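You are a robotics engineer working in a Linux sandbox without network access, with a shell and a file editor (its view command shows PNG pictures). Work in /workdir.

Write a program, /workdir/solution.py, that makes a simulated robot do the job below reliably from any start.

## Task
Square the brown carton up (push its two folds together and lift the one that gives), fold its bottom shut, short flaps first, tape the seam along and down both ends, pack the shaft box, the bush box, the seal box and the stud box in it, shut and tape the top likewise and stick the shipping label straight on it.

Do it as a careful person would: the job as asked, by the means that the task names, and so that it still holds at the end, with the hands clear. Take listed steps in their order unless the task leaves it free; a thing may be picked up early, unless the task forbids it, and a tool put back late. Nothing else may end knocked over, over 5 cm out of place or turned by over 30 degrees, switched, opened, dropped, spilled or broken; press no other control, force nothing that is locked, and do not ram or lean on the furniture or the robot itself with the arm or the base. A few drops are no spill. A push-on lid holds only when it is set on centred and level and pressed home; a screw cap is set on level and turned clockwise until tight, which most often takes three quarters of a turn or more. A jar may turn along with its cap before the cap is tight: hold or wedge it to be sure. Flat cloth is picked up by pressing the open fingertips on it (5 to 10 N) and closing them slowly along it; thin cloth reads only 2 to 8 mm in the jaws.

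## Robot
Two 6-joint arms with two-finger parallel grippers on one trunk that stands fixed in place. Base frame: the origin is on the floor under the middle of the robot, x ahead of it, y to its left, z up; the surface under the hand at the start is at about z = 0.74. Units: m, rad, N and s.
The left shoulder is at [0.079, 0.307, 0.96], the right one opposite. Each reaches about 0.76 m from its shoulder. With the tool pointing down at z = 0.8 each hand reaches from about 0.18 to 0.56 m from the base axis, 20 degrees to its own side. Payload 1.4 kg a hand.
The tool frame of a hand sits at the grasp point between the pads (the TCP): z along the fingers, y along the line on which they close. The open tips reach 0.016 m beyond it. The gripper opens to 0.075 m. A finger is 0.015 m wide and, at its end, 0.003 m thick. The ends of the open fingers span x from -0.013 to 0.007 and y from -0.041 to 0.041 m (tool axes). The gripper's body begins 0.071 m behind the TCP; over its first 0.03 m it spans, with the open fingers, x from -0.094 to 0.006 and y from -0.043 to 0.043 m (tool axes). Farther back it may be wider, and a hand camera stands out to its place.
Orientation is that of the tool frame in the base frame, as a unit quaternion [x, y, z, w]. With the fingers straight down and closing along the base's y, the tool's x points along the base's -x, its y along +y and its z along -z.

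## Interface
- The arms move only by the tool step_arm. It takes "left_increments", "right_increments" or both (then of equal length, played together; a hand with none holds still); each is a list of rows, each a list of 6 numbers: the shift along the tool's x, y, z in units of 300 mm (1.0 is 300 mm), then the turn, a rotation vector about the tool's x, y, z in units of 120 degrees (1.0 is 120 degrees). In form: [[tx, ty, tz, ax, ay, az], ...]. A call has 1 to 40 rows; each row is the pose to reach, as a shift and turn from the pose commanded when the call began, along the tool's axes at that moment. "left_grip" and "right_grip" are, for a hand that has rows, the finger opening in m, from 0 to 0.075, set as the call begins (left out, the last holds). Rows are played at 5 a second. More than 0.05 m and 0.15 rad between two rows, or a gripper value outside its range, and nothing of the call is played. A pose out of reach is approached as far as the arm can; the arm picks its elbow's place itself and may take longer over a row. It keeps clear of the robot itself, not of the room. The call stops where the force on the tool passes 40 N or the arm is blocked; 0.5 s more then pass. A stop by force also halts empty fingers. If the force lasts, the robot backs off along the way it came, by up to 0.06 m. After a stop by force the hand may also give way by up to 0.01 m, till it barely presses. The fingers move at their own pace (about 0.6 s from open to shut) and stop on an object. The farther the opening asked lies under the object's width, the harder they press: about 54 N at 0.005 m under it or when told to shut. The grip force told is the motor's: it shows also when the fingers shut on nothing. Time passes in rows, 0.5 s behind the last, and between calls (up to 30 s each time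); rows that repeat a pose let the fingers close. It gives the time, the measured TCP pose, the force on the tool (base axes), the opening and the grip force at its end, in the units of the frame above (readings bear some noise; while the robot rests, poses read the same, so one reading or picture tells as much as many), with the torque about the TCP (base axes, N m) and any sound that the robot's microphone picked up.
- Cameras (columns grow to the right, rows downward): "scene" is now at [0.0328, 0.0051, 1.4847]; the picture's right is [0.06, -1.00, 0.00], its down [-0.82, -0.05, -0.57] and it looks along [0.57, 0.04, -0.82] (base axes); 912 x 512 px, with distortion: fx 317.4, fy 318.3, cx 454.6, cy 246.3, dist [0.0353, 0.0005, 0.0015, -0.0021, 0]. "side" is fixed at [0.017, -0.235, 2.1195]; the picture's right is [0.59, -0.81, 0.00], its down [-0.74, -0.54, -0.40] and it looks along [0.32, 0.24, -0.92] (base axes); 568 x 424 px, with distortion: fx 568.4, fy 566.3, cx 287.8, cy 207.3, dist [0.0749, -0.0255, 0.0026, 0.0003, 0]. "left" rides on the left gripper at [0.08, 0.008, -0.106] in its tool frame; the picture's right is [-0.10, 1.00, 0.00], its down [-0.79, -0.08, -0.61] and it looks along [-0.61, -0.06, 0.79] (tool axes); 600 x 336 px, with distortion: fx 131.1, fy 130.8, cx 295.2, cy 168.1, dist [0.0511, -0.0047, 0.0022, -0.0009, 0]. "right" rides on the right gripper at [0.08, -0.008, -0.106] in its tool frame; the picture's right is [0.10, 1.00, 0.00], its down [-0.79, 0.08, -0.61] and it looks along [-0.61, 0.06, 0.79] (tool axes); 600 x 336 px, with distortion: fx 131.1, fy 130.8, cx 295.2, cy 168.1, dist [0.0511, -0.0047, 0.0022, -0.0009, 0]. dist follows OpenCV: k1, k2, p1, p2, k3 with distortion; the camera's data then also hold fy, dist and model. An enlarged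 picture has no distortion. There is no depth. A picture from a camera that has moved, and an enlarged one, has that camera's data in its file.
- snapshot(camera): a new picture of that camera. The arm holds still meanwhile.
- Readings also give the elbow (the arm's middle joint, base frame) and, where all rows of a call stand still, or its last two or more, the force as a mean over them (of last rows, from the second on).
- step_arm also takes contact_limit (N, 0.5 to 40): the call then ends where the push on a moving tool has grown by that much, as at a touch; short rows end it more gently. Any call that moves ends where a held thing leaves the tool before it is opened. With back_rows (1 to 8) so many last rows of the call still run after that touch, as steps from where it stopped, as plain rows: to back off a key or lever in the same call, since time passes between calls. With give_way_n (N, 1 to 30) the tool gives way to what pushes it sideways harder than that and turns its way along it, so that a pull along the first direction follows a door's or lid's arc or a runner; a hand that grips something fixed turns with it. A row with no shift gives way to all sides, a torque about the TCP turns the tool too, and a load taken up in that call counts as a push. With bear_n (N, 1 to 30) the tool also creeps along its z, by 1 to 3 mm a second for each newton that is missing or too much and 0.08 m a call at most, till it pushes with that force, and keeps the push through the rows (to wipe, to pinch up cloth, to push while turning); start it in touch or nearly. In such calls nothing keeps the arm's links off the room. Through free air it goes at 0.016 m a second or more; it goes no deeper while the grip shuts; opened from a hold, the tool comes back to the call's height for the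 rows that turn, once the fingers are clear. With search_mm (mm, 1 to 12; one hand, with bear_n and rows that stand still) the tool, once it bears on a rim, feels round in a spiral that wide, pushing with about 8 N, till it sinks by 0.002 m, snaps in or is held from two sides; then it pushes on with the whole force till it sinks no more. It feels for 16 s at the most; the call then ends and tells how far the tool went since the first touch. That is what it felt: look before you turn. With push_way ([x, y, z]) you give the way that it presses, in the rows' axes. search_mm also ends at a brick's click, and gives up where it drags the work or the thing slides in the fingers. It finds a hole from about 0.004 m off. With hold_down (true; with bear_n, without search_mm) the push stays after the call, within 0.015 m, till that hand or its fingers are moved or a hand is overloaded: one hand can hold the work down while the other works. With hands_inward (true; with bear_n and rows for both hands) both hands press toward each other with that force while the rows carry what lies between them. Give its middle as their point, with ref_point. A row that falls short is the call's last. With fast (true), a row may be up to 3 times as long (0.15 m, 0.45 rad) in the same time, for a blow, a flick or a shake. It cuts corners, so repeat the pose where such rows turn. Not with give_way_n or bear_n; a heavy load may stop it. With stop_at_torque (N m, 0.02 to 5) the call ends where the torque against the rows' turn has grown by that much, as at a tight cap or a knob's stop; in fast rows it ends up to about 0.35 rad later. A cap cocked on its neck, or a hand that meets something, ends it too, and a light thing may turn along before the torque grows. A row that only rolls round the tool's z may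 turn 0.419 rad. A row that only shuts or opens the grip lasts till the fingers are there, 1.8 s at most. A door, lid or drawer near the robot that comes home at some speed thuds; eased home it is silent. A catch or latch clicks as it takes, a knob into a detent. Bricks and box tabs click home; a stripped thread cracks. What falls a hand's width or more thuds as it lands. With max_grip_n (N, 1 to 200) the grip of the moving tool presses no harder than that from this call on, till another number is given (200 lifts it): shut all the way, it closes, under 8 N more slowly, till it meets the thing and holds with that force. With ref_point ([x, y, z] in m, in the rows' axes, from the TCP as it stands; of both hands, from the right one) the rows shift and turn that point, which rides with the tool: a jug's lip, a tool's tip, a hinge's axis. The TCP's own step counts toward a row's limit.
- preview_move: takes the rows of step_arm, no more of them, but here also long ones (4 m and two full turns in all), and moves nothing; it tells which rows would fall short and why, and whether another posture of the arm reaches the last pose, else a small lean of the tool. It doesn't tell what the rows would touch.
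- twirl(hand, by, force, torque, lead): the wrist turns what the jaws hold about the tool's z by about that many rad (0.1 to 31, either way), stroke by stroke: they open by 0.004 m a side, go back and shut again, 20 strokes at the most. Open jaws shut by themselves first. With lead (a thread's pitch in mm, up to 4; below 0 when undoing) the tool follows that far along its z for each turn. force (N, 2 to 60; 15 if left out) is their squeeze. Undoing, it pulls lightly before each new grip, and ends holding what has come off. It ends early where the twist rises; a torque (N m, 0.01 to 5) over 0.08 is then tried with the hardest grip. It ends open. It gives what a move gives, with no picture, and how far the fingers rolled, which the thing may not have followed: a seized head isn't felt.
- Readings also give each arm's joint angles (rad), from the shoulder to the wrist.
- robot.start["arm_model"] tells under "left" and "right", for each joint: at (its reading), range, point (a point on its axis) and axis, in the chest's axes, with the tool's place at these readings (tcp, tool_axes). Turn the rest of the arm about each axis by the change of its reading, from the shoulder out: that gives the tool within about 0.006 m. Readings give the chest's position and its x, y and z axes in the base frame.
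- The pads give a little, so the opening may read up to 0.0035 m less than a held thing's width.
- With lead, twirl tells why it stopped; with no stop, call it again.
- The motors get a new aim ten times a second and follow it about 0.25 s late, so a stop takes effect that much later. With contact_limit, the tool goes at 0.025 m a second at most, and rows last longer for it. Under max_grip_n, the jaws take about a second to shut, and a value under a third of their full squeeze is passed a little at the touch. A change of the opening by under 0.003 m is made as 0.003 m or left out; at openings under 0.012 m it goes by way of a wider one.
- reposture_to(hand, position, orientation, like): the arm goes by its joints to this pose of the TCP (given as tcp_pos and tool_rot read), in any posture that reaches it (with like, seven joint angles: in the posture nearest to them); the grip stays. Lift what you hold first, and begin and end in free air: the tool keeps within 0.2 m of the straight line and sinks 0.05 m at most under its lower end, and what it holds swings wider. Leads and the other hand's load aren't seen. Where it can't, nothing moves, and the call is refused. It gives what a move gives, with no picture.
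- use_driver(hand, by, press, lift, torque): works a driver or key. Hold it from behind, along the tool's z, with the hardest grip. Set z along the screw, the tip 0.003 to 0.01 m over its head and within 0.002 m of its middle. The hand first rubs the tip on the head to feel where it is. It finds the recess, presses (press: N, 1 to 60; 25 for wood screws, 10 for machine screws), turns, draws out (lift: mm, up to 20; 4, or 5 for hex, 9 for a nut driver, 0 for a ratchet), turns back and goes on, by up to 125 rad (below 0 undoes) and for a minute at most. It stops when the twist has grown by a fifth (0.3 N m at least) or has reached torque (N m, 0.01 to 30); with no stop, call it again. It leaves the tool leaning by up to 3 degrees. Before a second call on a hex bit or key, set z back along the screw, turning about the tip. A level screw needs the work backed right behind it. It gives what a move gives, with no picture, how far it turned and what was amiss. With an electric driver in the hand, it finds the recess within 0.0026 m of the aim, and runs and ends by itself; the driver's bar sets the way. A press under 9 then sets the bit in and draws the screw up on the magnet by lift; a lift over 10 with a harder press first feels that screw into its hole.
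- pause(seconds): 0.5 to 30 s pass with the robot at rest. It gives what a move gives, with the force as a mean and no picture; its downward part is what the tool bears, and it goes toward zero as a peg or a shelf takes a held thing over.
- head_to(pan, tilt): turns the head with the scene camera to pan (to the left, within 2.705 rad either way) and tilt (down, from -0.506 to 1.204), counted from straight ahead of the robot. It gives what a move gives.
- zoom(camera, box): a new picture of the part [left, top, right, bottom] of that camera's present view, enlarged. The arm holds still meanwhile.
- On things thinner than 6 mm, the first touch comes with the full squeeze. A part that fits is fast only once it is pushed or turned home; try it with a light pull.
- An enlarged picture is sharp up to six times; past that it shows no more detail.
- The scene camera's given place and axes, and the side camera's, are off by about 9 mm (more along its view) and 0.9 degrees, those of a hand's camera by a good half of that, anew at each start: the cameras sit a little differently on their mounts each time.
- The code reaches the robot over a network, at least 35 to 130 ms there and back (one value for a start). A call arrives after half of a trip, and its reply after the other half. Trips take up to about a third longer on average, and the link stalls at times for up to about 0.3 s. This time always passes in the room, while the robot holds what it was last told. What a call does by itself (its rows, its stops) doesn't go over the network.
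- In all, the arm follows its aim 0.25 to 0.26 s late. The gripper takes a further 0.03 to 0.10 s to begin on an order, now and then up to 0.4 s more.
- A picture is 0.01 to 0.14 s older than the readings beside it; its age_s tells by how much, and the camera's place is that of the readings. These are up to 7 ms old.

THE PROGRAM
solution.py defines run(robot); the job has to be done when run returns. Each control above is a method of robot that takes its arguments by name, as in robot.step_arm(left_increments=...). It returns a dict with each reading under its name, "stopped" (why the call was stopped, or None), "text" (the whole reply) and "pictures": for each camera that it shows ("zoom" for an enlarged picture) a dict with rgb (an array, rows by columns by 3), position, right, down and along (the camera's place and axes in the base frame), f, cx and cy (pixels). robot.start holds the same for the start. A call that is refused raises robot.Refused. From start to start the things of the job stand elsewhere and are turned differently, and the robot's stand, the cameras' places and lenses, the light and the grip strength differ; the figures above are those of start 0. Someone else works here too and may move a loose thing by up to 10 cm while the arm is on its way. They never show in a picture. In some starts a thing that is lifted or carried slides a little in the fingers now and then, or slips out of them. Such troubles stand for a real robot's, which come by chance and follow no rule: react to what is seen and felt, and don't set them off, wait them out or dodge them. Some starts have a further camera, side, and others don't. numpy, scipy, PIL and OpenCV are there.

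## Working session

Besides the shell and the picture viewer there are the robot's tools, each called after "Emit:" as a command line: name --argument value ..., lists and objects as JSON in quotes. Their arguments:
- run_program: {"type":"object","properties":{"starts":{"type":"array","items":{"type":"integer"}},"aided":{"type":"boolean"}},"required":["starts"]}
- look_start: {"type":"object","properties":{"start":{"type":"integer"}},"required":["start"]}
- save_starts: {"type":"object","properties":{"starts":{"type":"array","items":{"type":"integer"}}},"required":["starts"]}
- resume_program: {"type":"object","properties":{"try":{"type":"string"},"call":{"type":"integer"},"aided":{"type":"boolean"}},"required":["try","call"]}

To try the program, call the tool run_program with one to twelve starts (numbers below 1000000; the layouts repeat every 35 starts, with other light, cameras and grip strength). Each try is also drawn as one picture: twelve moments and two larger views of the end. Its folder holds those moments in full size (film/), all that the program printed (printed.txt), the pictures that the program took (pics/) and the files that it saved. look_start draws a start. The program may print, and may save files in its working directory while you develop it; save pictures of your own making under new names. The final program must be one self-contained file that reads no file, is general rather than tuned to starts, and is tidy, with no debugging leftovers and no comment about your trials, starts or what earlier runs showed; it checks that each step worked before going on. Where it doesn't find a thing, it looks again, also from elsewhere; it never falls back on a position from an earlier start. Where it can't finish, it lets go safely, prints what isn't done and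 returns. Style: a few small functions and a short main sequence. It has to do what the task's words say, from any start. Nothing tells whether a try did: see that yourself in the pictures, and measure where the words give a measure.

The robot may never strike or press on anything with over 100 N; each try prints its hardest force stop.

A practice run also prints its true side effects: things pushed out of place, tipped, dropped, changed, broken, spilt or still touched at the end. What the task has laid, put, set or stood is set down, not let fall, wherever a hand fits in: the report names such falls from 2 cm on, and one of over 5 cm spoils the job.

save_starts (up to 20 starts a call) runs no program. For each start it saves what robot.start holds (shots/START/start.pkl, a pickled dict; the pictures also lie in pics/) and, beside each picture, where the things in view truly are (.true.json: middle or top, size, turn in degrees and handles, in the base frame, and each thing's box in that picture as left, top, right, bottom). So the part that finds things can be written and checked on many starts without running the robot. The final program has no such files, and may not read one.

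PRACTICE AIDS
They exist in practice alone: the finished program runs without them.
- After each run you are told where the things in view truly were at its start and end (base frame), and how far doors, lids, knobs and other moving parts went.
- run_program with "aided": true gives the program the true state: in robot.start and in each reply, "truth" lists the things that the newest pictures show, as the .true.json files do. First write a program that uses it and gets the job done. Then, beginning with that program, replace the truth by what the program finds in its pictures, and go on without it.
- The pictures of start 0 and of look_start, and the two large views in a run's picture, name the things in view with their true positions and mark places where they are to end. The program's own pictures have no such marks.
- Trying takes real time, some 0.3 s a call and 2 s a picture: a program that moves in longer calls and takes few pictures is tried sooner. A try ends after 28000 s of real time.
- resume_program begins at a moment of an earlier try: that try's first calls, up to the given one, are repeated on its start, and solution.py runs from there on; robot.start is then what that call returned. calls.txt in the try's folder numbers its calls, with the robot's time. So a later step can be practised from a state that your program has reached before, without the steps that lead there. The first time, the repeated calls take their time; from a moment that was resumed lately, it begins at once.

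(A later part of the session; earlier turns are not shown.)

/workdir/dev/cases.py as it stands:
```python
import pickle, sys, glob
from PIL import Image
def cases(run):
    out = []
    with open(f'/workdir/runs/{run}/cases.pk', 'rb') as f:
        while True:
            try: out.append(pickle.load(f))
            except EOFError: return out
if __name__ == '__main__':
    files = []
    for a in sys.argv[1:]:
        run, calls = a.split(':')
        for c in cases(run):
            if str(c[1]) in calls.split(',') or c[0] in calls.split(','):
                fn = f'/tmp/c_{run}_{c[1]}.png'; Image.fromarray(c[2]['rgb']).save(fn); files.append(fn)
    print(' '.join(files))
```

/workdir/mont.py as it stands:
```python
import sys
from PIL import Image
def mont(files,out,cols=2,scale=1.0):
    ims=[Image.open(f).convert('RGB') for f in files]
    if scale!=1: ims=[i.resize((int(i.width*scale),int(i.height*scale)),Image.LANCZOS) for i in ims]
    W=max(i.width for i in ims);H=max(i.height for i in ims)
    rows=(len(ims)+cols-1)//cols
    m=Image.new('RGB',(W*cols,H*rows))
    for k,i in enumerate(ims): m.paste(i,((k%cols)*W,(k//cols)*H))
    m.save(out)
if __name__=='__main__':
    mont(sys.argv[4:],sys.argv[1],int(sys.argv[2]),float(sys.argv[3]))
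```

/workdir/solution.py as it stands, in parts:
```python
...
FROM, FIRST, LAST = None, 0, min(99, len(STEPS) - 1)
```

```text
truly, at the start (base frame, m): shaft box middle [0.628, 0.256, 0.765], turned 17.0 degrees; brown carton inside top [0.418, 0.046, 0.828], turned -92.0 degrees; bush box middle [0.725, 0.146, 0.757], turned -41.0 degrees; seal box middle [0.431, 0.351, 0.753], turned 72.0 degrees; stud box middle [0.412, 0.238, 0.754], turned 120.0 degrees; shipping label middle [0.54, -0.516, 0.815], turned -76.0 degrees; brown carton back bottom flap middle [0.363, -0.122, 0.752], turned to 0.0 degrees (shut 90.0, open 0.0); brown carton back wall middle [0.457, -0.125, 0.752], turned to 178.0 degrees (shut 90.0, open 0.0); brown carton left bottom flap middle [0.374, 0.083, 0.749], turned to 0.0 degrees (shut 90.0, open 0.0); brown carton front bottom flap middle [0.369, 0.048, 0.742], turned to 0.0 degrees (shut 90.0, open 0.0); brown carton left wall middle [0.464, 0.08, 0.749], turned to 2.0 degrees (shut 90.0, open 0.0); brown carton back top flap middle [0.55, -0.128, 0.752], turned to 0.0 degrees (shut 90.0, open 0.0); brown carton left top flap middle [0.553, 0.077, 0.749], turned to 0.0 degrees (shut 90.0, open 0.0); brown carton front top flap middle [0.556, 0.042, 0.742], turned to 0.0 degrees (shut 90.0, open 0.0); red tape gun middle [0.53, -0.33, 0.769], turned 7.0 degrees
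truly, at the end (base frame, m): shaft box middle [0.592, 0.305, 0.765], turned 16.0 degrees; brown carton inside top [0.415, 0.017, 0.828], turned -86.0 degrees; bush box middle [0.725, 0.146, 0.757], turned -41.0 degrees; seal box middle [0.428, 0.374, 0.753], turned 0.0 degrees; stud box middle [0.349, 0.347, 0.754], turned 90.0 degrees; shipping label middle [0.54, -0.516, 0.815], turned -76.0 degrees; brown carton left top flap middle [0.547, 0.063, 0.749], turned to 0.0 degrees (shut 90.0, open 0.0); brown carton front top flap middle [0.553, 0.028, 0.742], turned to 0.0 degrees (shut 90.0, open 0.0); spares carton leaflet middle [0.891, 0.018, 0.873], turned -90.0 degrees; brown carton left wall middle [0.457, 0.056, 0.749], turned to 2.0 degrees (shut 90.0, open 0.0); red tape gun middle [0.367, -0.57, 0.769], turned 73.0 degrees; brown carton back top flap middle [0.566, -0.142, 0.752], turned to 0.0 degrees (shut 90.0, open 0.0); brown carton left bottom flap middle [0.367, 0.049, 0.749], turned to 0.0 degrees (shut 90.0, open 0.0); brown carton front bottom flap middle [0.366, 0.014, 0.742], turned to 0.0 degrees (shut 90.0, open 0.0); brown carton back wall middle [0.472, -0.149, 0.752], turned to 178.0 degrees (shut 90.0, open 0.0); brown carton back bottom flap middle [0.379, -0.156, 0.751], turned to 0.4 degrees (shut 90.0, open 0.0)
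truly, parts that move: brown carton back bottom flap turns from 90 (shut) to 0 (open) degrees: 0 at the start, 0 to 0.4 on the way, 0.4 at the end; brown carton back wall turns from 90 (shut) to 0 (open) degrees: 178 at the start, 178 to 178 on the way, 178 at the end; brown carton left bottom flap turns from 90 (shut) to 0 (open) degrees: 0 at the start, 0 to 0 on the way, 0 at the end; brown carton front bottom flap turns from 90 (shut) to 0 (open) degrees: 0 at the start, 0 to 0 on the way, 0 at the end; brown carton left wall turns from 90 (shut) to 0 (open) degrees: 2 at the start, 2 to 2 on the way, 2 at the end; brown carton back top flap turns from 90 (shut) to 0 (open) degrees: 0 at the start, 0 to 0 on the way, 0 at the end; brown carton left top flap turns from 90 (shut) to 0 (open) degrees: 0 at the start, 0 to 0 on the way, 0 at the end; brown carton front top flap turns from 90 (shut) to 0 (open) degrees: 0 at the start, 0 to 0 on the way, 0 at the end

start 0: the program ran to its end; ended at 343 s after 203 calls; force stops 0; side effects: spares carton right is still touched; picture: runs/076_start0/film.png
truly, at the start (base frame, m): brown carton middle [0.417, 0.197, 0.742], turned -67.0 degrees; shaft box middle [0.715, 0.474, 0.765], turned -147.0 degrees; brown carton inside top [0.376, 0.18, 0.828], turned -67.0 degrees; bush box middle [0.51, 0.473, 0.757], turned -128.0 degrees; seal box middle [0.417, 0.452, 0.753], turned 148.0 degrees; stud box middle [0.338, 0.418, 0.754], turned -80.0 degrees; shipping label middle [0.44, -0.34, 0.815], turned -119.0 degrees; brown carton back bottom flap middle [0.396, 0.004, 0.752], turned to 0.0 degrees (shut 90.0, open 0.0); brown carton front bottom flap middle [0.33, 0.161, 0.742],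 turned to 0.0 degrees (shut 90.0, open 0.0); brown carton left bottom flap middle [0.32, 0.195, 0.749], turned to 0.0 degrees (shut 90.0, open 0.0); brown carton back wall middle [0.482, 0.04, 0.752], turned to 178.0 degrees (shut 90.0, open 0.0); brown carton left wall middle [0.403, 0.229, 0.749], turned to 2.0 degrees (shut 90.0, open 0.0); red tape gun middle [0.501, -0.158, 0.769], turned 14.0 degrees; brown carton left top flap middle [0.486, 0.264, 0.749], turned to 0.0 degrees (shut 90.0, open 0.0); brown carton back top flap middle [0.569, 0.076, 0.752], turned to 0.0 degrees (shut 90.0, open 0.0); brown carton front top flap middle [0.504, 0.233, 0.742], turned to 0.0 degrees (shut 90.0, open 0.0)
truly, at the end (base frame, m): brown carton middle [0.382, 0.133, 0.876], turned -84.0 degrees; shaft box middle [0.715, 0.474, 0.765], turned -147.0 degrees; brown carton inside top [0.468, 0.141, 0.921], turned -84.0 degrees; bush box middle [0.506, 0.473, 0.757], turned -133.0 degrees; seal box middle [0.45, 0.546, 0.753], turned 121.0 degrees; stud box middle [0.344, 0.509, 0.754], turned 5.0 degrees; shipping label middle [0.44, -0.34, 0.815], turned -119.0 degrees; brown carton right wall middle [0.479, -0.007, 0.876], turned to 71.6 degrees (shut 90.0, open 0.0); brown carton back bottom flap middle [0.551, 0.096, 0.97], turned to 1.2 degrees (shut 90.0, open 0.0); brown carton right top flap middle [0.479, -0.007, 0.787], turned to 0.1 degrees (shut 90.0, open 0.0); brown carton right bottom flap middle [0.479, -0.007, 0.966], turned to -0.1 degrees (shut 90.0, open 0.0); brown carton back wall middle [0.552, 0.096, 0.876], turned to 108.4 degrees (shut 90.0, open 0.0); brown carton front bottom flap middle [0.383, 0.133, 0.97], turned to 1.2 degrees (shut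 90.0, open 0.0); brown carton back top flap middle [0.551, 0.096, 0.783], turned to 0.2 degrees (shut 90.0, open 0.0); brown carton left bottom flap middle [0.455, 0.234, 0.966], turned to 1.5 degrees (shut 90.0, open 0.0); brown carton left wall middle [0.455, 0.236, 0.876], turned to 71.6 degrees (shut 90.0, open 0.0)
truly, parts that move: brown carton back bottom flap turns from 90 (shut) to 0 (open) degrees: 0 at the start, -1.5 to 2.3 on the way, 1.2 at the end; brown carton front bottom flap turns from 90 (shut) to 0 (open) degrees: 0 at the start, 0 to 1.2 on the way, 1.2 at the end; brown carton left bottom flap turns from 90 (shut) to 0 (open) degrees: 0 at the start, 0 to 2.8 on the way, 1.5 at the end; brown carton back wall turns from 90 (shut) to 0 (open) degrees: 178 at the start, 45.2 to 178 on the way, 108.4 at the end; brown carton left wall turns from 90 (shut) to 0 (open) degrees: 2 at the start, 2 to 134.8 on the way, 71.6 at the end; brown carton left top flap turns from 90 (shut) to 0 (open) degrees: 0 at the start, 0 to 0.8 on the way, 0.8 at the end; brown carton back top flap turns from 90 (shut) to 0 (open) degrees: 0 at the start, 0 to 0.3 on the way, 0.2 at the end; brown carton front top flap turns from 90 (shut) to 0 (open) degrees: 0 at the start, 0 to 1.1 on the way, 1.1 at the end

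start 13: the program ran to its end; ended at 404 s after 243 calls; force stops 0; side effects: none; picture: runs/076_start13/film.png
truly, at the start (base frame, m): shaft box middle [0.656, 0.513, 0.765], turned 125.0 degrees; brown carton inside top [0.462, 0.208, 0.828], turned -101.0 degrees; bush box middle [0.523, 0.437, 0.757], turned 7.0 degrees; seal box middle [0.404, 0.417, 0.753], turned 19.0 degrees; stud box middle [0.49, 0.528, 0.754], turned 126.0 degrees; shipping label middle [0.556, -0.361, 0.815], turned -67.0 degrees; brown carton back bottom flap middle [0.38, 0.051, 0.752], turned to 0.0 degrees (shut 90.0, open 0.0); brown carton right bottom flap middle [0.376, 0.016, 0.745], turned to -0.0 degrees (shut 90.0, open 0.0); brown carton back wall middle [0.472, 0.033, 0.752], turned to 178.0 degrees (shut 90.0, open 0.0); brown carton front bottom flap middle [0.413, 0.218, 0.742], turned to 0.0 degrees (shut 90.0, open 0.0); brown carton left bottom flap middle [0.424, 0.251, 0.749], turned to 0.0 degrees (shut 90.0, open 0.0); brown carton back top flap middle [0.564, 0.014, 0.752], turned to 0.0 degrees (shut 90.0, open 0.0); brown carton left wall middle [0.512, 0.234, 0.749], turned to 2.0 degrees (shut 90.0, open 0.0); brown carton front top flap middle [0.597, 0.181, 0.742], turned to 0.0 degrees (shut 90.0, open 0.0); brown carton left top flap middle [0.6, 0.216, 0.749], turned to 0.0 degrees (shut 90.0, open 0.0); red tape gun middle [0.589, -0.171, 0.769], turned -4.0 degrees
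truly, at the end (base frame, m): brown carton middle [0.518, 0.053, 0.876], turned -38.0 degrees; shaft box middle [0.548, 0.629, 0.765], turned -179.0 degrees; brown carton inside top [0.571, 0.122, 0.921], turned -38.0 degrees; bush box middle [0.523, 0.437, 0.757], turned 7.0 degrees; seal box middle [0.363, 0.468, 0.753], turned 35.0 degrees; stud box middle [0.49, 0.528, 0.754], turned 126.0 degrees; shipping label middle [0.556, -0.361, 0.815], turned -67.0 degrees; brown carton back bottom flap middle [0.608, 0.159, 0.953], turned to 53.0 degrees (shut 90.0, open 0.0); brown carton front bottom flap middle [0.518, 0.054, 0.97], turned to 1.5 degrees (shut 90.0, open 0.0); brown carton left bottom flap middle [0.51, 0.167, 0.919], turned to 95.0 degrees (shut 90.0, open 0.0); brown carton right bottom flap middle [0.637, 0.073, 0.918], turned to 96.5 degrees (shut 90.0, open 0.0); brown carton back wall middle [0.629, 0.186, 0.876], turned to 92.3 degrees (shut 90.0, open 0.0); brown carton left wall middle [0.477, 0.194, 0.876], turned to 87.7 degrees (shut 90.0, open 0.0); brown carton right wall middle [0.67, 0.045, 0.876], turned to 87.7 degrees (shut 90.0, open 0.0); brown carton front top flap middle [0.517, 0.053, 0.783], turned to -0.8 degrees (shut 90.0, open 0.0); brown carton back top flap middle [0.629, 0.186, 0.783], turned to 1.2 degrees (shut 90.0, open 0.0)
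truly, parts that move: brown carton back bottom flap turns from 90 (shut) to 0 (open) degrees: 0 at the start, -1.8 to 90.5 on the way, 53 at the end; brown carton right bottom flap turns from 90 (shut) to 0 (open) degrees: -0 at the start, -0 to 158.1 on the way, 96.5 at the end; brown carton back wall turns from 90 (shut) to 0 (open) degrees: 178 at the start, 45 to 178 on the way, 92.3 at the end; brown carton front bottom flap turns from 90 (shut) to 0 (open) degrees: 0 at the start, -1.4 to 7.8 on the way, 1.5 at the end; brown carton left bottom flap turns from 90 (shut) to 0 (open) degrees: 0 at the start, 0 to 155.2 on the way, 95 at the end; brown carton back top flap turns from 90 (shut) to 0 (open) degrees: 0 at the start, -0.6 to 5 on the way, 1.2 at the end; brown carton left wall turns from 90 (shut) to 0 (open) degrees: 2 at the start, 2 to 135 on the way, 87.7 at the end; brown carton front top flap turns from 90 (shut) to 0 (open) degrees: 0 at the start, -1.7 to 3.2 on the way, -0.8 at the end

start 23: the program ran to its end; ended at 152 s after 83 calls; force stops 0; side effects: none; picture: runs/076_start23/film.png
truly, at the start (base frame, m): shaft box middle [0.738, 0.358, 0.765], turned 59.0 degrees; brown carton inside top [0.498, 0.216, 0.828], turned -88.0 degrees; bush box middle [0.527, 0.435, 0.757], turned 54.0 degrees; seal box middle [0.382, 0.57, 0.753], turned -56.0 degrees; stud box middle [0.497, 0.543, 0.754], turned 106.0 degrees; shipping label middle [0.497, -0.318, 0.815], turned -102.0 degrees; brown carton back bottom flap middle [0.456, 0.044, 0.752], turned to 0.0 degrees (shut 90.0, open 0.0); brown carton right bottom flap middle [0.461, 0.009, 0.745], turned to -0.0 degrees (shut 90.0, open 0.0); brown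 carton front bottom flap middle [0.449, 0.214, 0.742], turned to 0.0 degrees (shut 90.0, open 0.0); brown carton back wall middle [0.55, 0.048, 0.752], turned to 178.0 degrees (shut 90.0, open 0.0); brown carton left bottom flap middle [0.452, 0.249, 0.749], turned to 0.0 degrees (shut 90.0, open 0.0); brown carton left wall middle [0.542, 0.253, 0.749], turned to 2.0 degrees (shut 90.0, open 0.0); red tape gun middle [0.584, -0.148, 0.769], turned -3.0 degrees; brown carton back top flap middle [0.644, 0.052, 0.752], turned to 0.0 degrees (shut 90.0, open 0.0)
truly, at the end (base frame, m): brown carton middle [0.408, 0.136, 0.742], turned -72.0 degrees; shaft box middle [0.738, 0.358, 0.765], turned 59.0 degrees; brown carton inside top [0.366, 0.121, 0.828], turned -72.0 degrees; bush box middle [0.527, 0.435, 0.757], turned 54.0 degrees; seal box middle [0.382, 0.57, 0.753], turned -56.0 degrees; stud box middle [0.497, 0.543, 0.754], turned 106.0 degrees; shipping label middle [0.497, -0.318, 0.815], turned -102.0 degrees; brown carton left wall middle [0.397, 0.169, 0.749], turned to 2.0 degrees (shut 90.0, open 0.0); brown carton left bottom flap middle [0.311, 0.141, 0.749], turned to 0.0 degrees (shut 90.0, open 0.0); brown carton left top flap middle [0.482, 0.197, 0.749], turned to 0.0 degrees (shut 90.0, open 0.0); brown carton front bottom flap middle [0.319, 0.106, 0.742], turned to 0.0 degrees (shut 90.0, open 0.0); brown carton front top flap middle [0.497, 0.165, 0.742], turned to 0.0 degrees (shut 90.0, open 0.0); brown carton back wall middle [0.461, -0.026, 0.752], turned to 178.0 degrees (shut 90.0, open 0.0); brown carton back bottom flap middle [0.372, -0.055, 0.751], turned to 0.4 degrees (shut 90.0, open 0.0); brown carton back top flap middle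 [0.55, 0.004, 0.752], turned to 0.0 degrees (shut 90.0, open 0.0); brown carton right bottom flap middle [0.387, -0.087, 0.745], turned to 0.0 degrees (shut 90.0, open 0.0)
truly, parts that move: brown carton back bottom flap turns from 90 (shut) to 0 (open) degrees: 0 at the start, 0 to 0.4 on the way, 0.4 at the end; brown carton right bottom flap turns from 90 (shut) to 0 (open) degrees: -0 at the start, -0 to -0 on the way, 0 at the end; brown carton front bottom flap turns from 90 (shut) to 0 (open) degrees: 0 at the start, 0 to 0 on the way, 0 at the end; brown carton back wall turns from 90 (shut) to 0 (open) degrees: 178 at the start, 178 to 178 on the way, 178 at the end; brown carton left bottom flap turns from 90 (shut) to 0 (open) degrees: 0 at the start, 0 to 0 on the way, 0 at the end; brown carton left wall turns from 90 (shut) to 0 (open) degrees: 2 at the start, 2 to 2 on the way, 2 at the end; brown carton back top flap turns from 90 (shut) to 0 (open) degrees: 0 at the start, 0 to 0 on the way, 0 at the end; brown carton front top flap turns from 90 (shut) to 0 (open) degrees: 0 at the start, 0 to 0 on the way, 0 at the end

start 26: the program ran to its end; ended at 485 s after 326 calls; force stops 0; side effects: none; picture: runs/076_start26/film.png
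truly, at the start (base frame, m): shaft box middle [0.72, 0.479, 0.765], turned -133.0 degrees; brown carton inside top [0.49, 0.142, 0.828], turned -94.0 degrees; bush box middle [0.503, 0.427, 0.757], turned 168.0 degrees; seal box middle [0.584, 0.345, 0.753], turned -91.0 degrees; stud box middle [0.428, 0.355, 0.754], turned 12.0 degrees; shipping label middle [0.576, -0.399, 0.815], turned -98.0 degrees; brown carton back bottom flap middle [0.428, -0.024, 0.752], turned to 0.0 degrees (shut 90.0, open 0.0); brown carton left bottom flap middle [0.447, 0.181, 0.749], turned to 0.0 degrees (shut 90.0, open 0.0); brown carton front bottom flap middle [0.441, 0.146, 0.742], turned to 0.0 degrees (shut 90.0, open 0.0); brown carton back wall middle [0.522, -0.03, 0.752], turned to 178.0 degrees (shut 90.0, open 0.0); brown carton left wall middle [0.537, 0.174, 0.749], turned to 2.0 degrees (shut 90.0, open 0.0); brown carton back top flap middle [0.615, -0.037, 0.752], turned to 0.0 degrees (shut 90.0, open 0.0); red tape gun middle [0.545, -0.218, 0.769], turned 2.0 degrees; brown carton left top flap middle [0.627, 0.167, 0.749], turned to 0.0 degrees (shut 90.0, open 0.0); brown carton front top flap middle [0.628, 0.132, 0.742], turned to 0.0 degrees (shut 90.0, open 0.0)
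truly, at the end (base frame, m): brown carton middle [0.507, 0.064, 0.876], turned -35.0 degrees; shaft box middle [0.719, 0.479, 0.765], turned -133.0 degrees; brown carton inside top [0.557, 0.135, 0.921], turned -35.0 degrees; bush box middle [0.525, 0.426, 0.757], turned -180.0 degrees; seal box middle [0.597, 0.308, 0.753], turned -109.0 degrees; stud box middle [0.323, 0.397, 0.754], turned -89.0 degrees; shipping label middle [0.576, -0.399, 0.815], turned -98.0 degrees; brown carton back bottom flap middle [0.592, 0.174, 0.953], turned to 53.5 degrees (shut 90.0, open 0.0); brown carton front bottom flap middle [0.508, 0.065, 0.97], turned to 1.5 degrees (shut 90.0, open 0.0); brown carton left bottom flap middle [0.494, 0.177, 0.919], turned to 95.6 degrees (shut 90.0, open 0.0); brown carton right bottom flap middle [0.626, 0.09, 0.916], turned to 99.8 degrees (shut 90.0, open 0.0); brown carton back wall middle [0.612, 0.203, 0.876], turned to 92.3 degrees (shut 90.0, open 0.0); brown carton left wall middle [0.46, 0.203, 0.876], turned to 87.7 degrees (shut 90.0, open 0.0); brown carton right wall middle [0.66, 0.064, 0.876], turned to 87.7 degrees (shut 90.0, open 0.0); brown carton front top flap middle [0.507, 0.064, 0.783], turned to -0.8 degrees (shut 90.0, open 0.0); brown carton back top flap middle [0.611, 0.202, 0.783], turned to 1.2 degrees (shut 90.0, open 0.0)
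truly, parts that move: brown carton back bottom flap turns from 90 (shut) to 0 (open) degrees: 0 at the start, -0.2 to 90.5 on the way, 53.5 at the end; brown carton left bottom flap turns from 90 (shut) to 0 (open) degrees: 0 at the start, 0 to 157 on the way, 95.6 at the end; brown carton front bottom flap turns from 90 (shut) to 0 (open) degrees: 0 at the start, 0 to 6.8 on the way, 1.5 at the end; brown carton back wall turns from 90 (shut) to 0 (open) degrees: 178 at the start, 47.1 to 178 on the way, 92.3 at the end; brown carton left wall turns from 90 (shut) to 0 (open) degrees: 2 at the start, 2 to 132.9 on the way, 87.7 at the end; brown carton back top flap turns from 90 (shut) to 0 (open) degrees: 0 at the start, -0.5 to 5.7 on the way, 1.2 at the end; brown carton left top flap turns from 90 (shut) to 0 (open) degrees: 0 at the start, 0 to 2.4 on the way, 1.3 at the end; brown carton front top flap turns from 90 (shut) to 0 (open) degrees: 0 at the start, -1.8 to 2.2 on the way, -0.8 at the end

start 5: the program ran to its end; ended at 456 s after 296 calls; force stops 0; side effects: none; picture: runs/076_start5/film.png
truly, at the start (base frame, m): brown carton middle [0.436, 0.133, 0.742], turned -77.0 degrees; shaft box middle [0.657, 0.217, 0.765], turned 71.0 degrees; brown carton inside top [0.393, 0.122, 0.828], turned -77.0 degrees; bush box middle [0.472, 0.366, 0.757], turned 55.0 degrees; seal box middle [0.587, 0.42, 0.753], turned -35.0 degrees; stud box middle [0.366, 0.35, 0.754], turned -140.0 degrees; shipping label middle [0.394, -0.433, 0.815], turned -63.0 degrees; brown carton back bottom flap middle [0.384, -0.054, 0.752], turned to 0.0 degrees (shut 90.0, open 0.0); brown carton front bottom flap middle [0.345, 0.111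, 0.742], turned to 0.0 degrees (shut 90.0, open 0.0); brown carton left bottom flap middle [0.34, 0.146, 0.749], turned to 0.0 degrees (shut 90.0, open 0.0); brown carton back wall middle [0.475, -0.032, 0.752], turned to 178.0 degrees (shut 90.0, open 0.0); brown carton left wall middle [0.428, 0.167, 0.749], turned to 2.0 degrees (shut 90.0, open 0.0); brown carton back top flap middle [0.567, -0.011, 0.752], turned to 0.0 degrees (shut 90.0, open 0.0); brown carton front top flap middle [0.527, 0.155, 0.742], turned to 0.0 degrees (shut 90.0, open 0.0); brown carton left top flap middle [0.515, 0.188, 0.749], turned to 0.0 degrees (shut 90.0, open 0.0); red tape gun middle [0.56, -0.25, 0.769], turned 4.0 degrees
truly, at the end (base frame, m): brown carton middle [0.534, 0.072, 0.876], turned -31.0 degrees; shaft box middle [0.632, 0.305, 0.765], turned 46.0 degrees; brown carton inside top [0.578, 0.147, 0.921], turned -31.0 degrees; bush box middle [0.479, 0.475, 0.757], turned 3.0 degrees; seal box middle [0.551, 0.401, 0.753], turned -60.0 degrees; stud box middle [0.325, 0.403, 0.754], turned 90.0 degrees; shipping label middle [0.394, -0.433, 0.815], turned -63.0 degrees; brown carton back bottom flap middle [0.611, 0.189, 0.953], turned to 53.4 degrees (shut 90.0, open 0.0); brown carton front bottom flap middle [0.535, 0.073, 0.97], turned to 0.6 degrees (shut 90.0, open 0.0); brown carton left bottom flap middle [0.512, 0.184, 0.918], turned to 97.3 degrees (shut 90.0, open 0.0); brown carton right bottom flap middle [0.65, 0.107, 0.919], turned to 95.1 degrees (shut 90.0, open 0.0); brown carton back wall middle [0.628, 0.218, 0.876], turned to 92.3 degrees (shut 90.0, open 0.0); brown carton left wall middle [0.476, 0.207, 0.876], turned to 87.7 degrees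 (shut 90.0, open 0.0); brown carton right wall middle [0.686, 0.083, 0.876], turned to 87.7 degrees (shut 90.0, open 0.0); brown carton front top flap middle [0.534, 0.072, 0.783], turned to -0.5 degrees (shut 90.0, open 0.0); brown carton back top flap middle [0.628, 0.218, 0.783], turned to 1.3 degrees (shut 90.0, open 0.0)
truly, parts that move: brown carton back bottom flap turns from 90 (shut) to 0 (open) degrees: 0 at the start, 0 to 90.5 on the way, 53.4 at the end; brown carton front bottom flap turns from 90 (shut) to 0 (open) degrees: 0 at the start, 0 to 8.6 on the way, 0.6 at the end; brown carton left bottom flap turns from 90 (shut) to 0 (open) degrees: 0 at the start, 0 to 159.8 on the way, 97.3 at the end; brown carton back wall turns from 90 (shut) to 0 (open) degrees: 178 at the start, 45 to 178 on the way, 92.3 at the end; brown carton left wall turns from 90 (shut) to 0 (open) degrees: 2 at the start, 2 to 135 on the way, 87.7 at the end; brown carton back top flap turns from 90 (shut) to 0 (open) degrees: 0 at the start, -0.2 to 2.9 on the way, 1.3 at the end; brown carton front top flap turns from 90 (shut) to 0 (open) degrees: 0 at the start, -1.7 to 2.4 on the way, -0.5 at the end; brown carton left top flap turns from 90 (shut) to 0 (open) degrees: 0 at the start, 0 to 2.2 on the way, 1.2 at the end
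```

```bash
cd /workdir; for s in 19 3 2 14 25 10 1 0 13 23 26 5; do echo "-- $s: $(grep '^==' runs/076_start$s/o.txt | tail -1 | cut -c1-80) | $(tail -2 runs/076_start$s/o.txt | head -1 | cut -c1-100) | $(grep -c STOP runs/076_start$s/o.txt)"; grep FETCH runs/076_start$s/o.txt; done; sed -n '/== 7/,$p' runs/076_start19/o.txt | cut -c1-150 | grep -v '^  *[~^F]' | head -30;  sed -n '/== 7/,$p' runs/076_start2/o.txt | cut -c1-150 | grep -v '^  *[~^F]' | head -50
```

```text
-- 19: == 7 taping the bottom: call 187 t 333 cpu 16 real 1420 | <run_path>.Trouble: the roller missed the carton | 2
-- 3: == 6 folding the long bottom flaps: call 140 t 283 cpu 16 real 1217 | <run_path>.Trouble: the long flaps would not stay down | 1
-- 2: == 7 taping the bottom: call 227 t 390 cpu 19 real 1632 | <run_path>.Trouble: the roller missed the carton | 2
-- 14: == 3 squaring the carton: call 71 t 120 cpu 14 real 449 | <run_path>.Trouble: the carton would not open | 1
-- 25: == 6 folding the long bottom flaps: call 151 t 300 cpu 16 real 1260 | <run_path>.Trouble: the long flaps would not stay down | 1
-- 10: == 5 folding the short bottom flaps: call 221 t 343 cpu 18 real 1339 | <run_path>.Trouble: carton in a wrong state | 2
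FETCH FAILED shaft box
FETCH FAILED bush box
-- 1: == 2 fetch: call 50 t 63 cpu 3 real 245 | <run_path>.Trouble: the boxes could not be moved out of the way | 0
-- 0: == 5 folding the short bottom flaps: call 187 t 322 cpu 19 real 1292 | <run_path>.Trouble: carton in a wrong state | 7
FETCH FAILED shaft box
-- 13: == 6 folding the long bottom flaps: call 167 t 318 cpu 16 real 1329 | <run_path>.Trouble: there is no room | 2
-- 23: == 2 fetch: call 50 t 62 cpu 3 real 212 | <run_path>.Trouble: the flat carton could not be slid into place | 0
-- 26: == 6 folding the long bottom flaps: call 223 t 373 cpu 21 real 1533 | <run_path>.Trouble: the long flaps would not stay down | 4
FETCH FAILED shaft box
-- 5: == 6 folding the long bottom flaps: call 191 t 341 cpu 18 real 1421 | <run_path>.Trouble: the long flaps would not stay down | 4
== 7 taping the bottom: call 187 t 333 cpu 16 real 1420
gun [0.365, -0.594, 0.769] 177.0 0
carton bottom ajar [ 0.427 -0.023] 0.876 41.6 bbf=53 bw=92 fbf=52 lbf=98 lw=88 rbf=95
hold 0.0043084959853025885 [  1.878  -1.924 -13.89 ] bbf=90 bw=92 fbf=90 lbf=98 lw=88 rbf=95
carton bottom shut [ 0.429 -0.023] 0.876 41.3 bbf=90 bw=92 fbf=90 lbf=98 lw=88 rbf=95
roll (-0.16, 0.03, -3) (0, 0) true [4, -144, 39] read [3, -160, 34] box [0, 0] est [   3. -160.   34.] pull [-0.3 -0.1 -0.2] 
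roll (-0.163, -0.064, -3) (0, 0) true [-6, -160, -54] read [-7, -174, -59] box [0, 0] est [  -1. -165.  -63.] pull [ 0.7  0.1 -0.5] 
roll (-0.1365, -0.064, -3) (7, 0) true [-12, -107, -61] read [-12, -115, -67] box [1, 30] est [  -6. -106.  -71.] pull [ 1.2  0.2 -0.2] 
Traceback (most recent call last):
<run_path>.Trouble: the roller missed the carton

== 7 taping the bottom: call 227 t 390 cpu 19 real 1632
gun [0.567, -0.538, 0.769] -98.0 0
carton bottom ajar [ 0.482 -0.034] 0.876 50.7 bbf=54 bw=91 fbf=53 lbf=101 lw=89 rbf=100
hold 0.007048812275930575 [  0.532  -0.818 -12.869] bbf=88 bw=92 fbf=91 lbf=101 lw=88 rbf=100
carton bottom shut [ 0.484 -0.03 ] 0.876 49.5 bbf=88 bw=92 fbf=91 lbf=101 lw=88 rbf=100
roll (-0.16, 0.03, -3) (0, 0) true [-6, -141, 32] read [4, -163, 34] box [0, 0] est [   4. -163.   34.] pull [-0.6  0.1 -0. ] 
roll (-0.163, -0.064, -3) (0, 0) true [-4, -154, -45] read [5, -176, -45] box [0, 0] est [   1. -165.  -58.] pull [ 0.6 -0.  -0.8] 
roll (-0.163, -0.064, -3) (0, 0) true [-5, -153, -48] read [4, -176, -49] box [0, 0] est [   0. -165.  -62.] pull [ 0.9  0.  -1.1] 
roll (-0.1365, -0.064, -3) (7, 0) true [-13, -97, -59] read [0, -111, -61] box [0, 41] est [  -4. -101.  -74.] pull [ 0.6  0.2 -0. ] 
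Traceback (most recent call last):
<run_path>.Trouble: the roller missed the carton
```

```bash
cd /workdir && cat > dev/tr.sh <<'E'
#!/bin/bash
# tr.sh RUN START FROM TO
awk -v a=$3 -v b=$4 '$1>=a && $1<=b' /workdir/runs/$1_start$2/t.txt | sed -E 's/<_run_code//; s/<_run_module_as_main//; s/bend_long_flaps/BL/; s/fold_long_flaps/FL/; s/fold_short_flaps/FS/; s/square_up/SQ/; s/, /,/g; s/insist<//; s/ +$//' | cut -c1-${5:-170}
E
chmod +x dev/tr.sh; dev/tr.sh 076 25 165 200 | sed -E 's/bw=92 //; s/[lr]bf=[0-9]+ //g'; dev/tr.sh 076 19 165 186 | sed -E 's/bw=92 //; s/[lr]bf=[0-9]+ //g'
```

```text
165 322 grip<swing_to<FL C[424,-18,877]/53/0 L[77,20,247]F[0,-2,-3]o50
166 323 shift<swing_to<FL C[423,-19,876]/53/0 L[78,21,287]F[0,0,1]o50
168 328 travel<BL<FL C[423,-19,876]/53/0 R[-120,-4,255]F[-5,1,2]o40
169 332 travel<BL<FL C[423,-19,876]/53/0 L[122,-1,256]F[0,0,0]o0
170 333 track<BL<FL C[423,-19,876]/53/0 R[-101,0,230]F[-1,0,0]o40
171 333 track<BL<FL C[423,-19,876]/53/0 L[103,0,251]F[0,0,1]o0
172 334 track<bend<BL C[425,-17,876]/53/0 L[94,-1,255]F[0,0,1]o0 R[-93,1,223]F[-1,0,1]o40
174 336 track<bend<BL C[425,-17,877]/53/1 bbf=8 L[78,1,257]F[-3,0,0]o0 R[-92,1,223]F[0,0,2]o40
175 337 track<bend<BL C[425,-17,877]/53/0 bbf=18 fbf=3 L[66,0,251]F[-6,0,-2]o0 R[-91,0,226]F[2,0,2]o40
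176 338 track<bend<BL C[425,-18,876]/53/0 bbf=34 fbf=3 L[49,0,241]F[-6,0,-2]o0 R[-90,1,227]F[2,0,2]o40
178 339 track<bend<BL C[425,-18,876]/53/0 bbf=47 fbf=3 L[37,0,233]F[-5,0,-3]o0 R[-91,1,228]F[3,0,1]o40
179 339 track<bend<BL C[425,-17,876]/53/0 bbf=62 fbf=3 L[28,0,220]F[-5,0,-5]o0 R[-92,1,227]F[4,0,0]o40
180 340 track<bend<BL C[425,-18,876]/53/0 bbf=79 fbf=3 L[21,-1,204]F[-5,0,-5]o0 R[-91,1,227]F[5,0,-1]o40
182 341 track<bend<BL C[425,-18,876]/53/0 bbf=87 fbf=3 L[20,-1,195]F[-5,0,-6]o0 R[-91,1,226]F[6,0,-2]o40
183 342 BL<FL C[425,-17,876]/53/0 bbf=90 L[21,2,190]F[-1,0,-11]o0
184 344 track<BL<FL C[425,-17,876]/53/0 bbf=90 R[-107,1,252]F[0,0,0]o40
185 344 track<bend<BL C[425,-17,876]/53/0 bbf=90 L[20,-1,189]F[0,0,-11]o0 R[-101,2,258]F[2,0,-1]o40
187 345 track<bend<BL C[431,-4,876]/53/0 bbf=91 L[-12,7,183]F[0,0,-9]o0 R[-93,-4,258]F[1,0,0]o40
188 346 track<bend<BL C[436,1,876]/53/0 bbf=91 btf=3 fbf=3 L[-16,7,178]F[0,0,-8]o0 R[-90,0,248]F[3,0,-1]o40
189 347 track<bend<BL C[443,8,876]/54/0 bbf=91 btf=7 fbf=2 ftf=-2 L[-16,6,176]F[1,-1,-8]o0 R[-89,3,232]F[2,0,0]o40
191 348 track<bend<BL C[456,18,876]/53/0 bbf=90 btf=4 L[-22,4,169]F[0,-1,-7]o0 R[-90,6,228]F[2,0,-1]o40
192 349 track<bend<BL C[463,25,876]/53/0 bbf=89 L[-32,6,164]F[0,-1,-5]o0 R[-89,5,215]F[1,0,-1]o40
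193 350 track<bend<BL C[465,29,876]/53/0 bbf=88 L[-36,6,161]F[1,0,-3]o0 R[-89,5,197]F[1,0,0]o40
195 350 track<bend<BL C[469,34,876]/53/0 bbf=86 fbf=3 L[-42,7,161]F[0,1,-2]o0 R[-89,4,195]F[2,0,-2]o40
196 352 BL<FL C[469,34,876]/53/0 bbf=86 R[-144,21,130]F[1,0,-1]o40
197 357 BL<FL C[469,33,876]/53/0 bbf=86 L[-42,7,161]F[0,1,-2]o0 R[-143,22,130]F[0,0,-1]o40
198 360 BL<FL C[467,32,876]/53/0 bbf=52 L[19,5,271]F[0,0,0]o0 R[-156,5,272]F[0,0,0]o40
200 361 travel<BL<FL C[467,32,876]/53/0 bbf=52 R[-121,1,259]F[2,0,-1]o40
166 312 track<bend<BL C[426,-24,876]/42/0 bbf=36 fbf=7 ftf=4 L[48,0,237]F[-6,0,-5]o0 R[-82,-4,224]F[3,0,0]o40
167 313 track<bend<BL C[426,-24,876]/42/0 bbf=61 fbf=7 ftf=4 L[33,0,221]F[-5,0,-6]o0 R[-82,-5,224]F[3,0,0]o40
168 314 track<bend<BL C[426,-24,876]/42/0 bbf=76 fbf=7 ftf=4 L[28,-1,208]F[-4,0,-7]o0 R[-82,-4,224]F[3,0,0]o40
170 315 track<bend<BL C[427,-23,876]/42/0 bbf=90 fbf=6 ftf=4 L[26,-1,194]F[-3,0,-7]o0 R[-84,-3,224]F[2,0,0]o40
171 316 BL<FL C[428,-23,876]/42/0 bbf=90 fbf=4 ftf=2 L[29,0,193]F[-1,0,-11]o0
172 317 track<BL<FL C[428,-23,876]/42/0 bbf=90 R[-96,-2,254]F[-2,0,1]o40
173 318 track<bend<BL C[428,-23,876]/42/0 bbf=90 L[29,0,193]F[-1,0,-11]o0 R[-93,-4,256]F[1,0,0]o40
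175 319 track<bend<BL C[427,-23,876]/42/0 bbf=90 fbf=9 L[26,1,193]F[-3,0,-11]o0 R[-74,-4,256]F[4,0,-1]o40
176 320 track<bend<BL C[427,-23,876]/42/0 bbf=90 fbf=22 L[25,1,194]F[-5,0,-11]o0 R[-57,-3,250]F[5,0,-2]o40
177 320 track<bend<BL C[427,-23,876]/42/0 bbf=90 fbf=35 L[25,1,193]F[-5,0,-11]o0 R[-44,-3,242]F[5,0,-3]o40
179 321 track<bend<BL C[428,-23,876]/42/0 bbf=90 fbf=49 L[25,1,193]F[-4,0,-11]o0 R[-32,-2,232]F[5,0,-5]o40
180 322 track<bend<BL C[428,-23,876]/42/0 bbf=90 fbf=65 ftf=3 L[25,1,193]F[-4,0,-11]o0 R[-22,-2,216]F[3,0,-5]o40
181 323 track<bend<BL C[428,-23,876]/42/0 bbf=90 fbf=79 ftf=3 L[26,1,193]F[-3,0,-11]o0 R[-17,-1,201]F[2,1,-5]o40
183 324 track<bend<BL C[427,-24,876]/42/0 bbf=90 fbf=87 ftf=4 L[26,1,193]F[-3,0,-11]o0 R[-14,0,193]F[2,1,-5]o40
184 326 BL<FL C[425,-25,876]/42/0 bbf=90 fbf=90 ftf=4 R[-18,-2,185]F[0,0,-11]o40
185 330 BL<FL C[425,-25,876]/42/0 bbf=90 fbf=90 ftf=4 L[27,0,193]F[-3,0,-11]o0 R[-18,-3,186]F[0,0,-11]o40
186 333 BL<FL C[427,-23,876]/42/0 bbf=53 fbf=52 L[92,5,272]F[0,0,0]o0 R[-81,-5,273]F[-2,0,1]o40
```

```bash
cd /workdir && python3 - <<'E'
import sys; sys.path.insert(0,'dev')
from cases import cases
print([(c[0],c[1]) for c in cases('076_start25') if 168<c[1]<196])
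E
python3 mont.py v/a.png 2 0.7 $(python3 dev/cases.py 076_start25:173,181,186,190); for s in 3 13 26 5; do echo $s; awk '/ BL<|bend_long_flaps</' runs/076_start$s/t.txt >/dev/null; n=$(grep -m1 -E '^[0-9]+ [0-9]+ bend_long_flaps<' runs/076_start$s/t.txt | cut -d' ' -f1); dev/tr.sh 076 $s $((n-2)) $((n+5)) | sed -E 's/bw=92 //; s/[lr]bf=[0-9]+ //g'; done
```

```text
[('snap', 173), ('snap', 177), ('snap', 181), ('snap', 186), ('snap', 190), ('snap', 194)]
3
171 322 track<bend<BL C[473,-35,876]/54/0 bbf=85 fbf=3 L[23,-1,193]F[-1,0,-6]o0 R[-85,1,224]F[1,0,0]o40
172 323 BL<FL C[474,-34,876]/54/0 bbf=90 L[24,5,186]F[0,0,-10]o0
173 324 track<BL<FL C[474,-34,876]/54/0 bbf=90 R[-100,0,251]F[-1,0,1]o40
174 325 track<bend<BL C[474,-34,876]/54/0 bbf=90 L[25,0,185]F[0,0,-11]o0 R[-94,0,258]F[1,0,0]o40
176 326 track<bend<BL C[476,-31,876]/54/0 bbf=90 btf=4 fbf=5 L[4,5,186]F[-1,0,-11]o0 R[-80,0,255]F[2,0,0]o40
177 327 track<bend<BL C[486,-3,876]/55/0 bbf=90 L[-23,10,164]F[0,1,-7]o0 R[-88,-3,253]F[1,0,-1]o40
13
198 357 track<bend<BL C[502,3,876]/51/0 bbf=86 fbf=4 L[18,1,191]F[-1,1,-5]o0 R[-89,-3,225]F[2,0,0]o40
199 358 BL<FL C[502,3,876]/52/0 bbf=90 fbf=3 L[20,7,184]F[0,0,-10]o0
200 360 track<BL<FL C[502,3,876]/52/0 bbf=90 R[-103,-4,250]F[-2,0,2]o40
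201 360 track<bend<BL C[502,3,876]/52/0 bbf=90 L[20,1,184]F[0,0,-11]o0 R[-99,-3,257]F[0,0,0]o40
203 361 track<bend<BL C[505,7,876]/52/0 bbf=90 btf=5 fbf=5 L[-1,4,184]F[0,0,-11]o0 R[-84,-2,259]F[2,0,-1]o40
204 362 track<bend<BL C[514,34,876]/50/0 bbf=90 L[-30,10,154]F[0,2,-5]o0 R[-91,-12,252]F[1,0,0]o40
26
254 413 track<bend<BL C[448,-31,876]/51/0 bbf=89 fbf=3 L[20,1,191]F[-1,2,-5]o0 R[-87,-2,225]F[1,0,0]o40
255 414 BL<FL C[448,-31,876]/51/0 bbf=90 fbf=2 L[18,5,187]F[0,0,-10]o0
256 415 track<BL<FL C[448,-31,876]/51/0 bbf=90 R[-101,-2,251]F[-2,0,1]o40
257 416 track<bend<BL C[448,-31,876]/51/0 bbf=90 L[20,2,187]F[0,0,-11]o0 R[-95,-3,259]F[2,0,-1]o40
259 417 track<bend<BL C[454,-25,876]/51/0 bbf=90 btf=6 fbf=4 L[0,4,187]F[0,0,-11]o0 R[-84,1,254]F[2,0,0]o40
260 418 track<bend<BL C[458,-2,876]/51/0 bbf=90 L[-19,9,170]F[-1,0,-8]o0 R[-87,-11,253]F[2,0,-1]o40
5
224 382 track<bend<BL C[470,-34,876]/51/0 bbf=86 fbf=6 L[24,2,193]F[-3,0,-5]o0 R[-84,-2,224]F[3,0,0]o40
225 383 BL<FL C[472,-32,876]/51/0 bbf=90 btf=2 fbf=3 L[24,4,186]F[0,1,-10]o0
226 384 track<BL<FL C[472,-31,876]/51/0 bbf=90 btf=2 R[-99,-2,253]F[-2,0,1]o40
227 385 track<bend<BL C[472,-31,876]/51/0 bbf=90 btf=2 L[23,-1,185]F[0,1,-10]o0 R[-95,-4,257]F[1,0,0]o40
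229 386 track<bend<BL C[478,-13,876]/51/0 bbf=90 bw=91 L[-17,9,168]F[0,2,-7]o0 R[-92,-6,256]F[0,0,0]o40
230 387 track<bend<BL C[484,-4,876]/52/0 bbf=90 L[-24,11,160]F[1,0,-5]o0 R[-89,-7,250]F[1,0,0]o40
```

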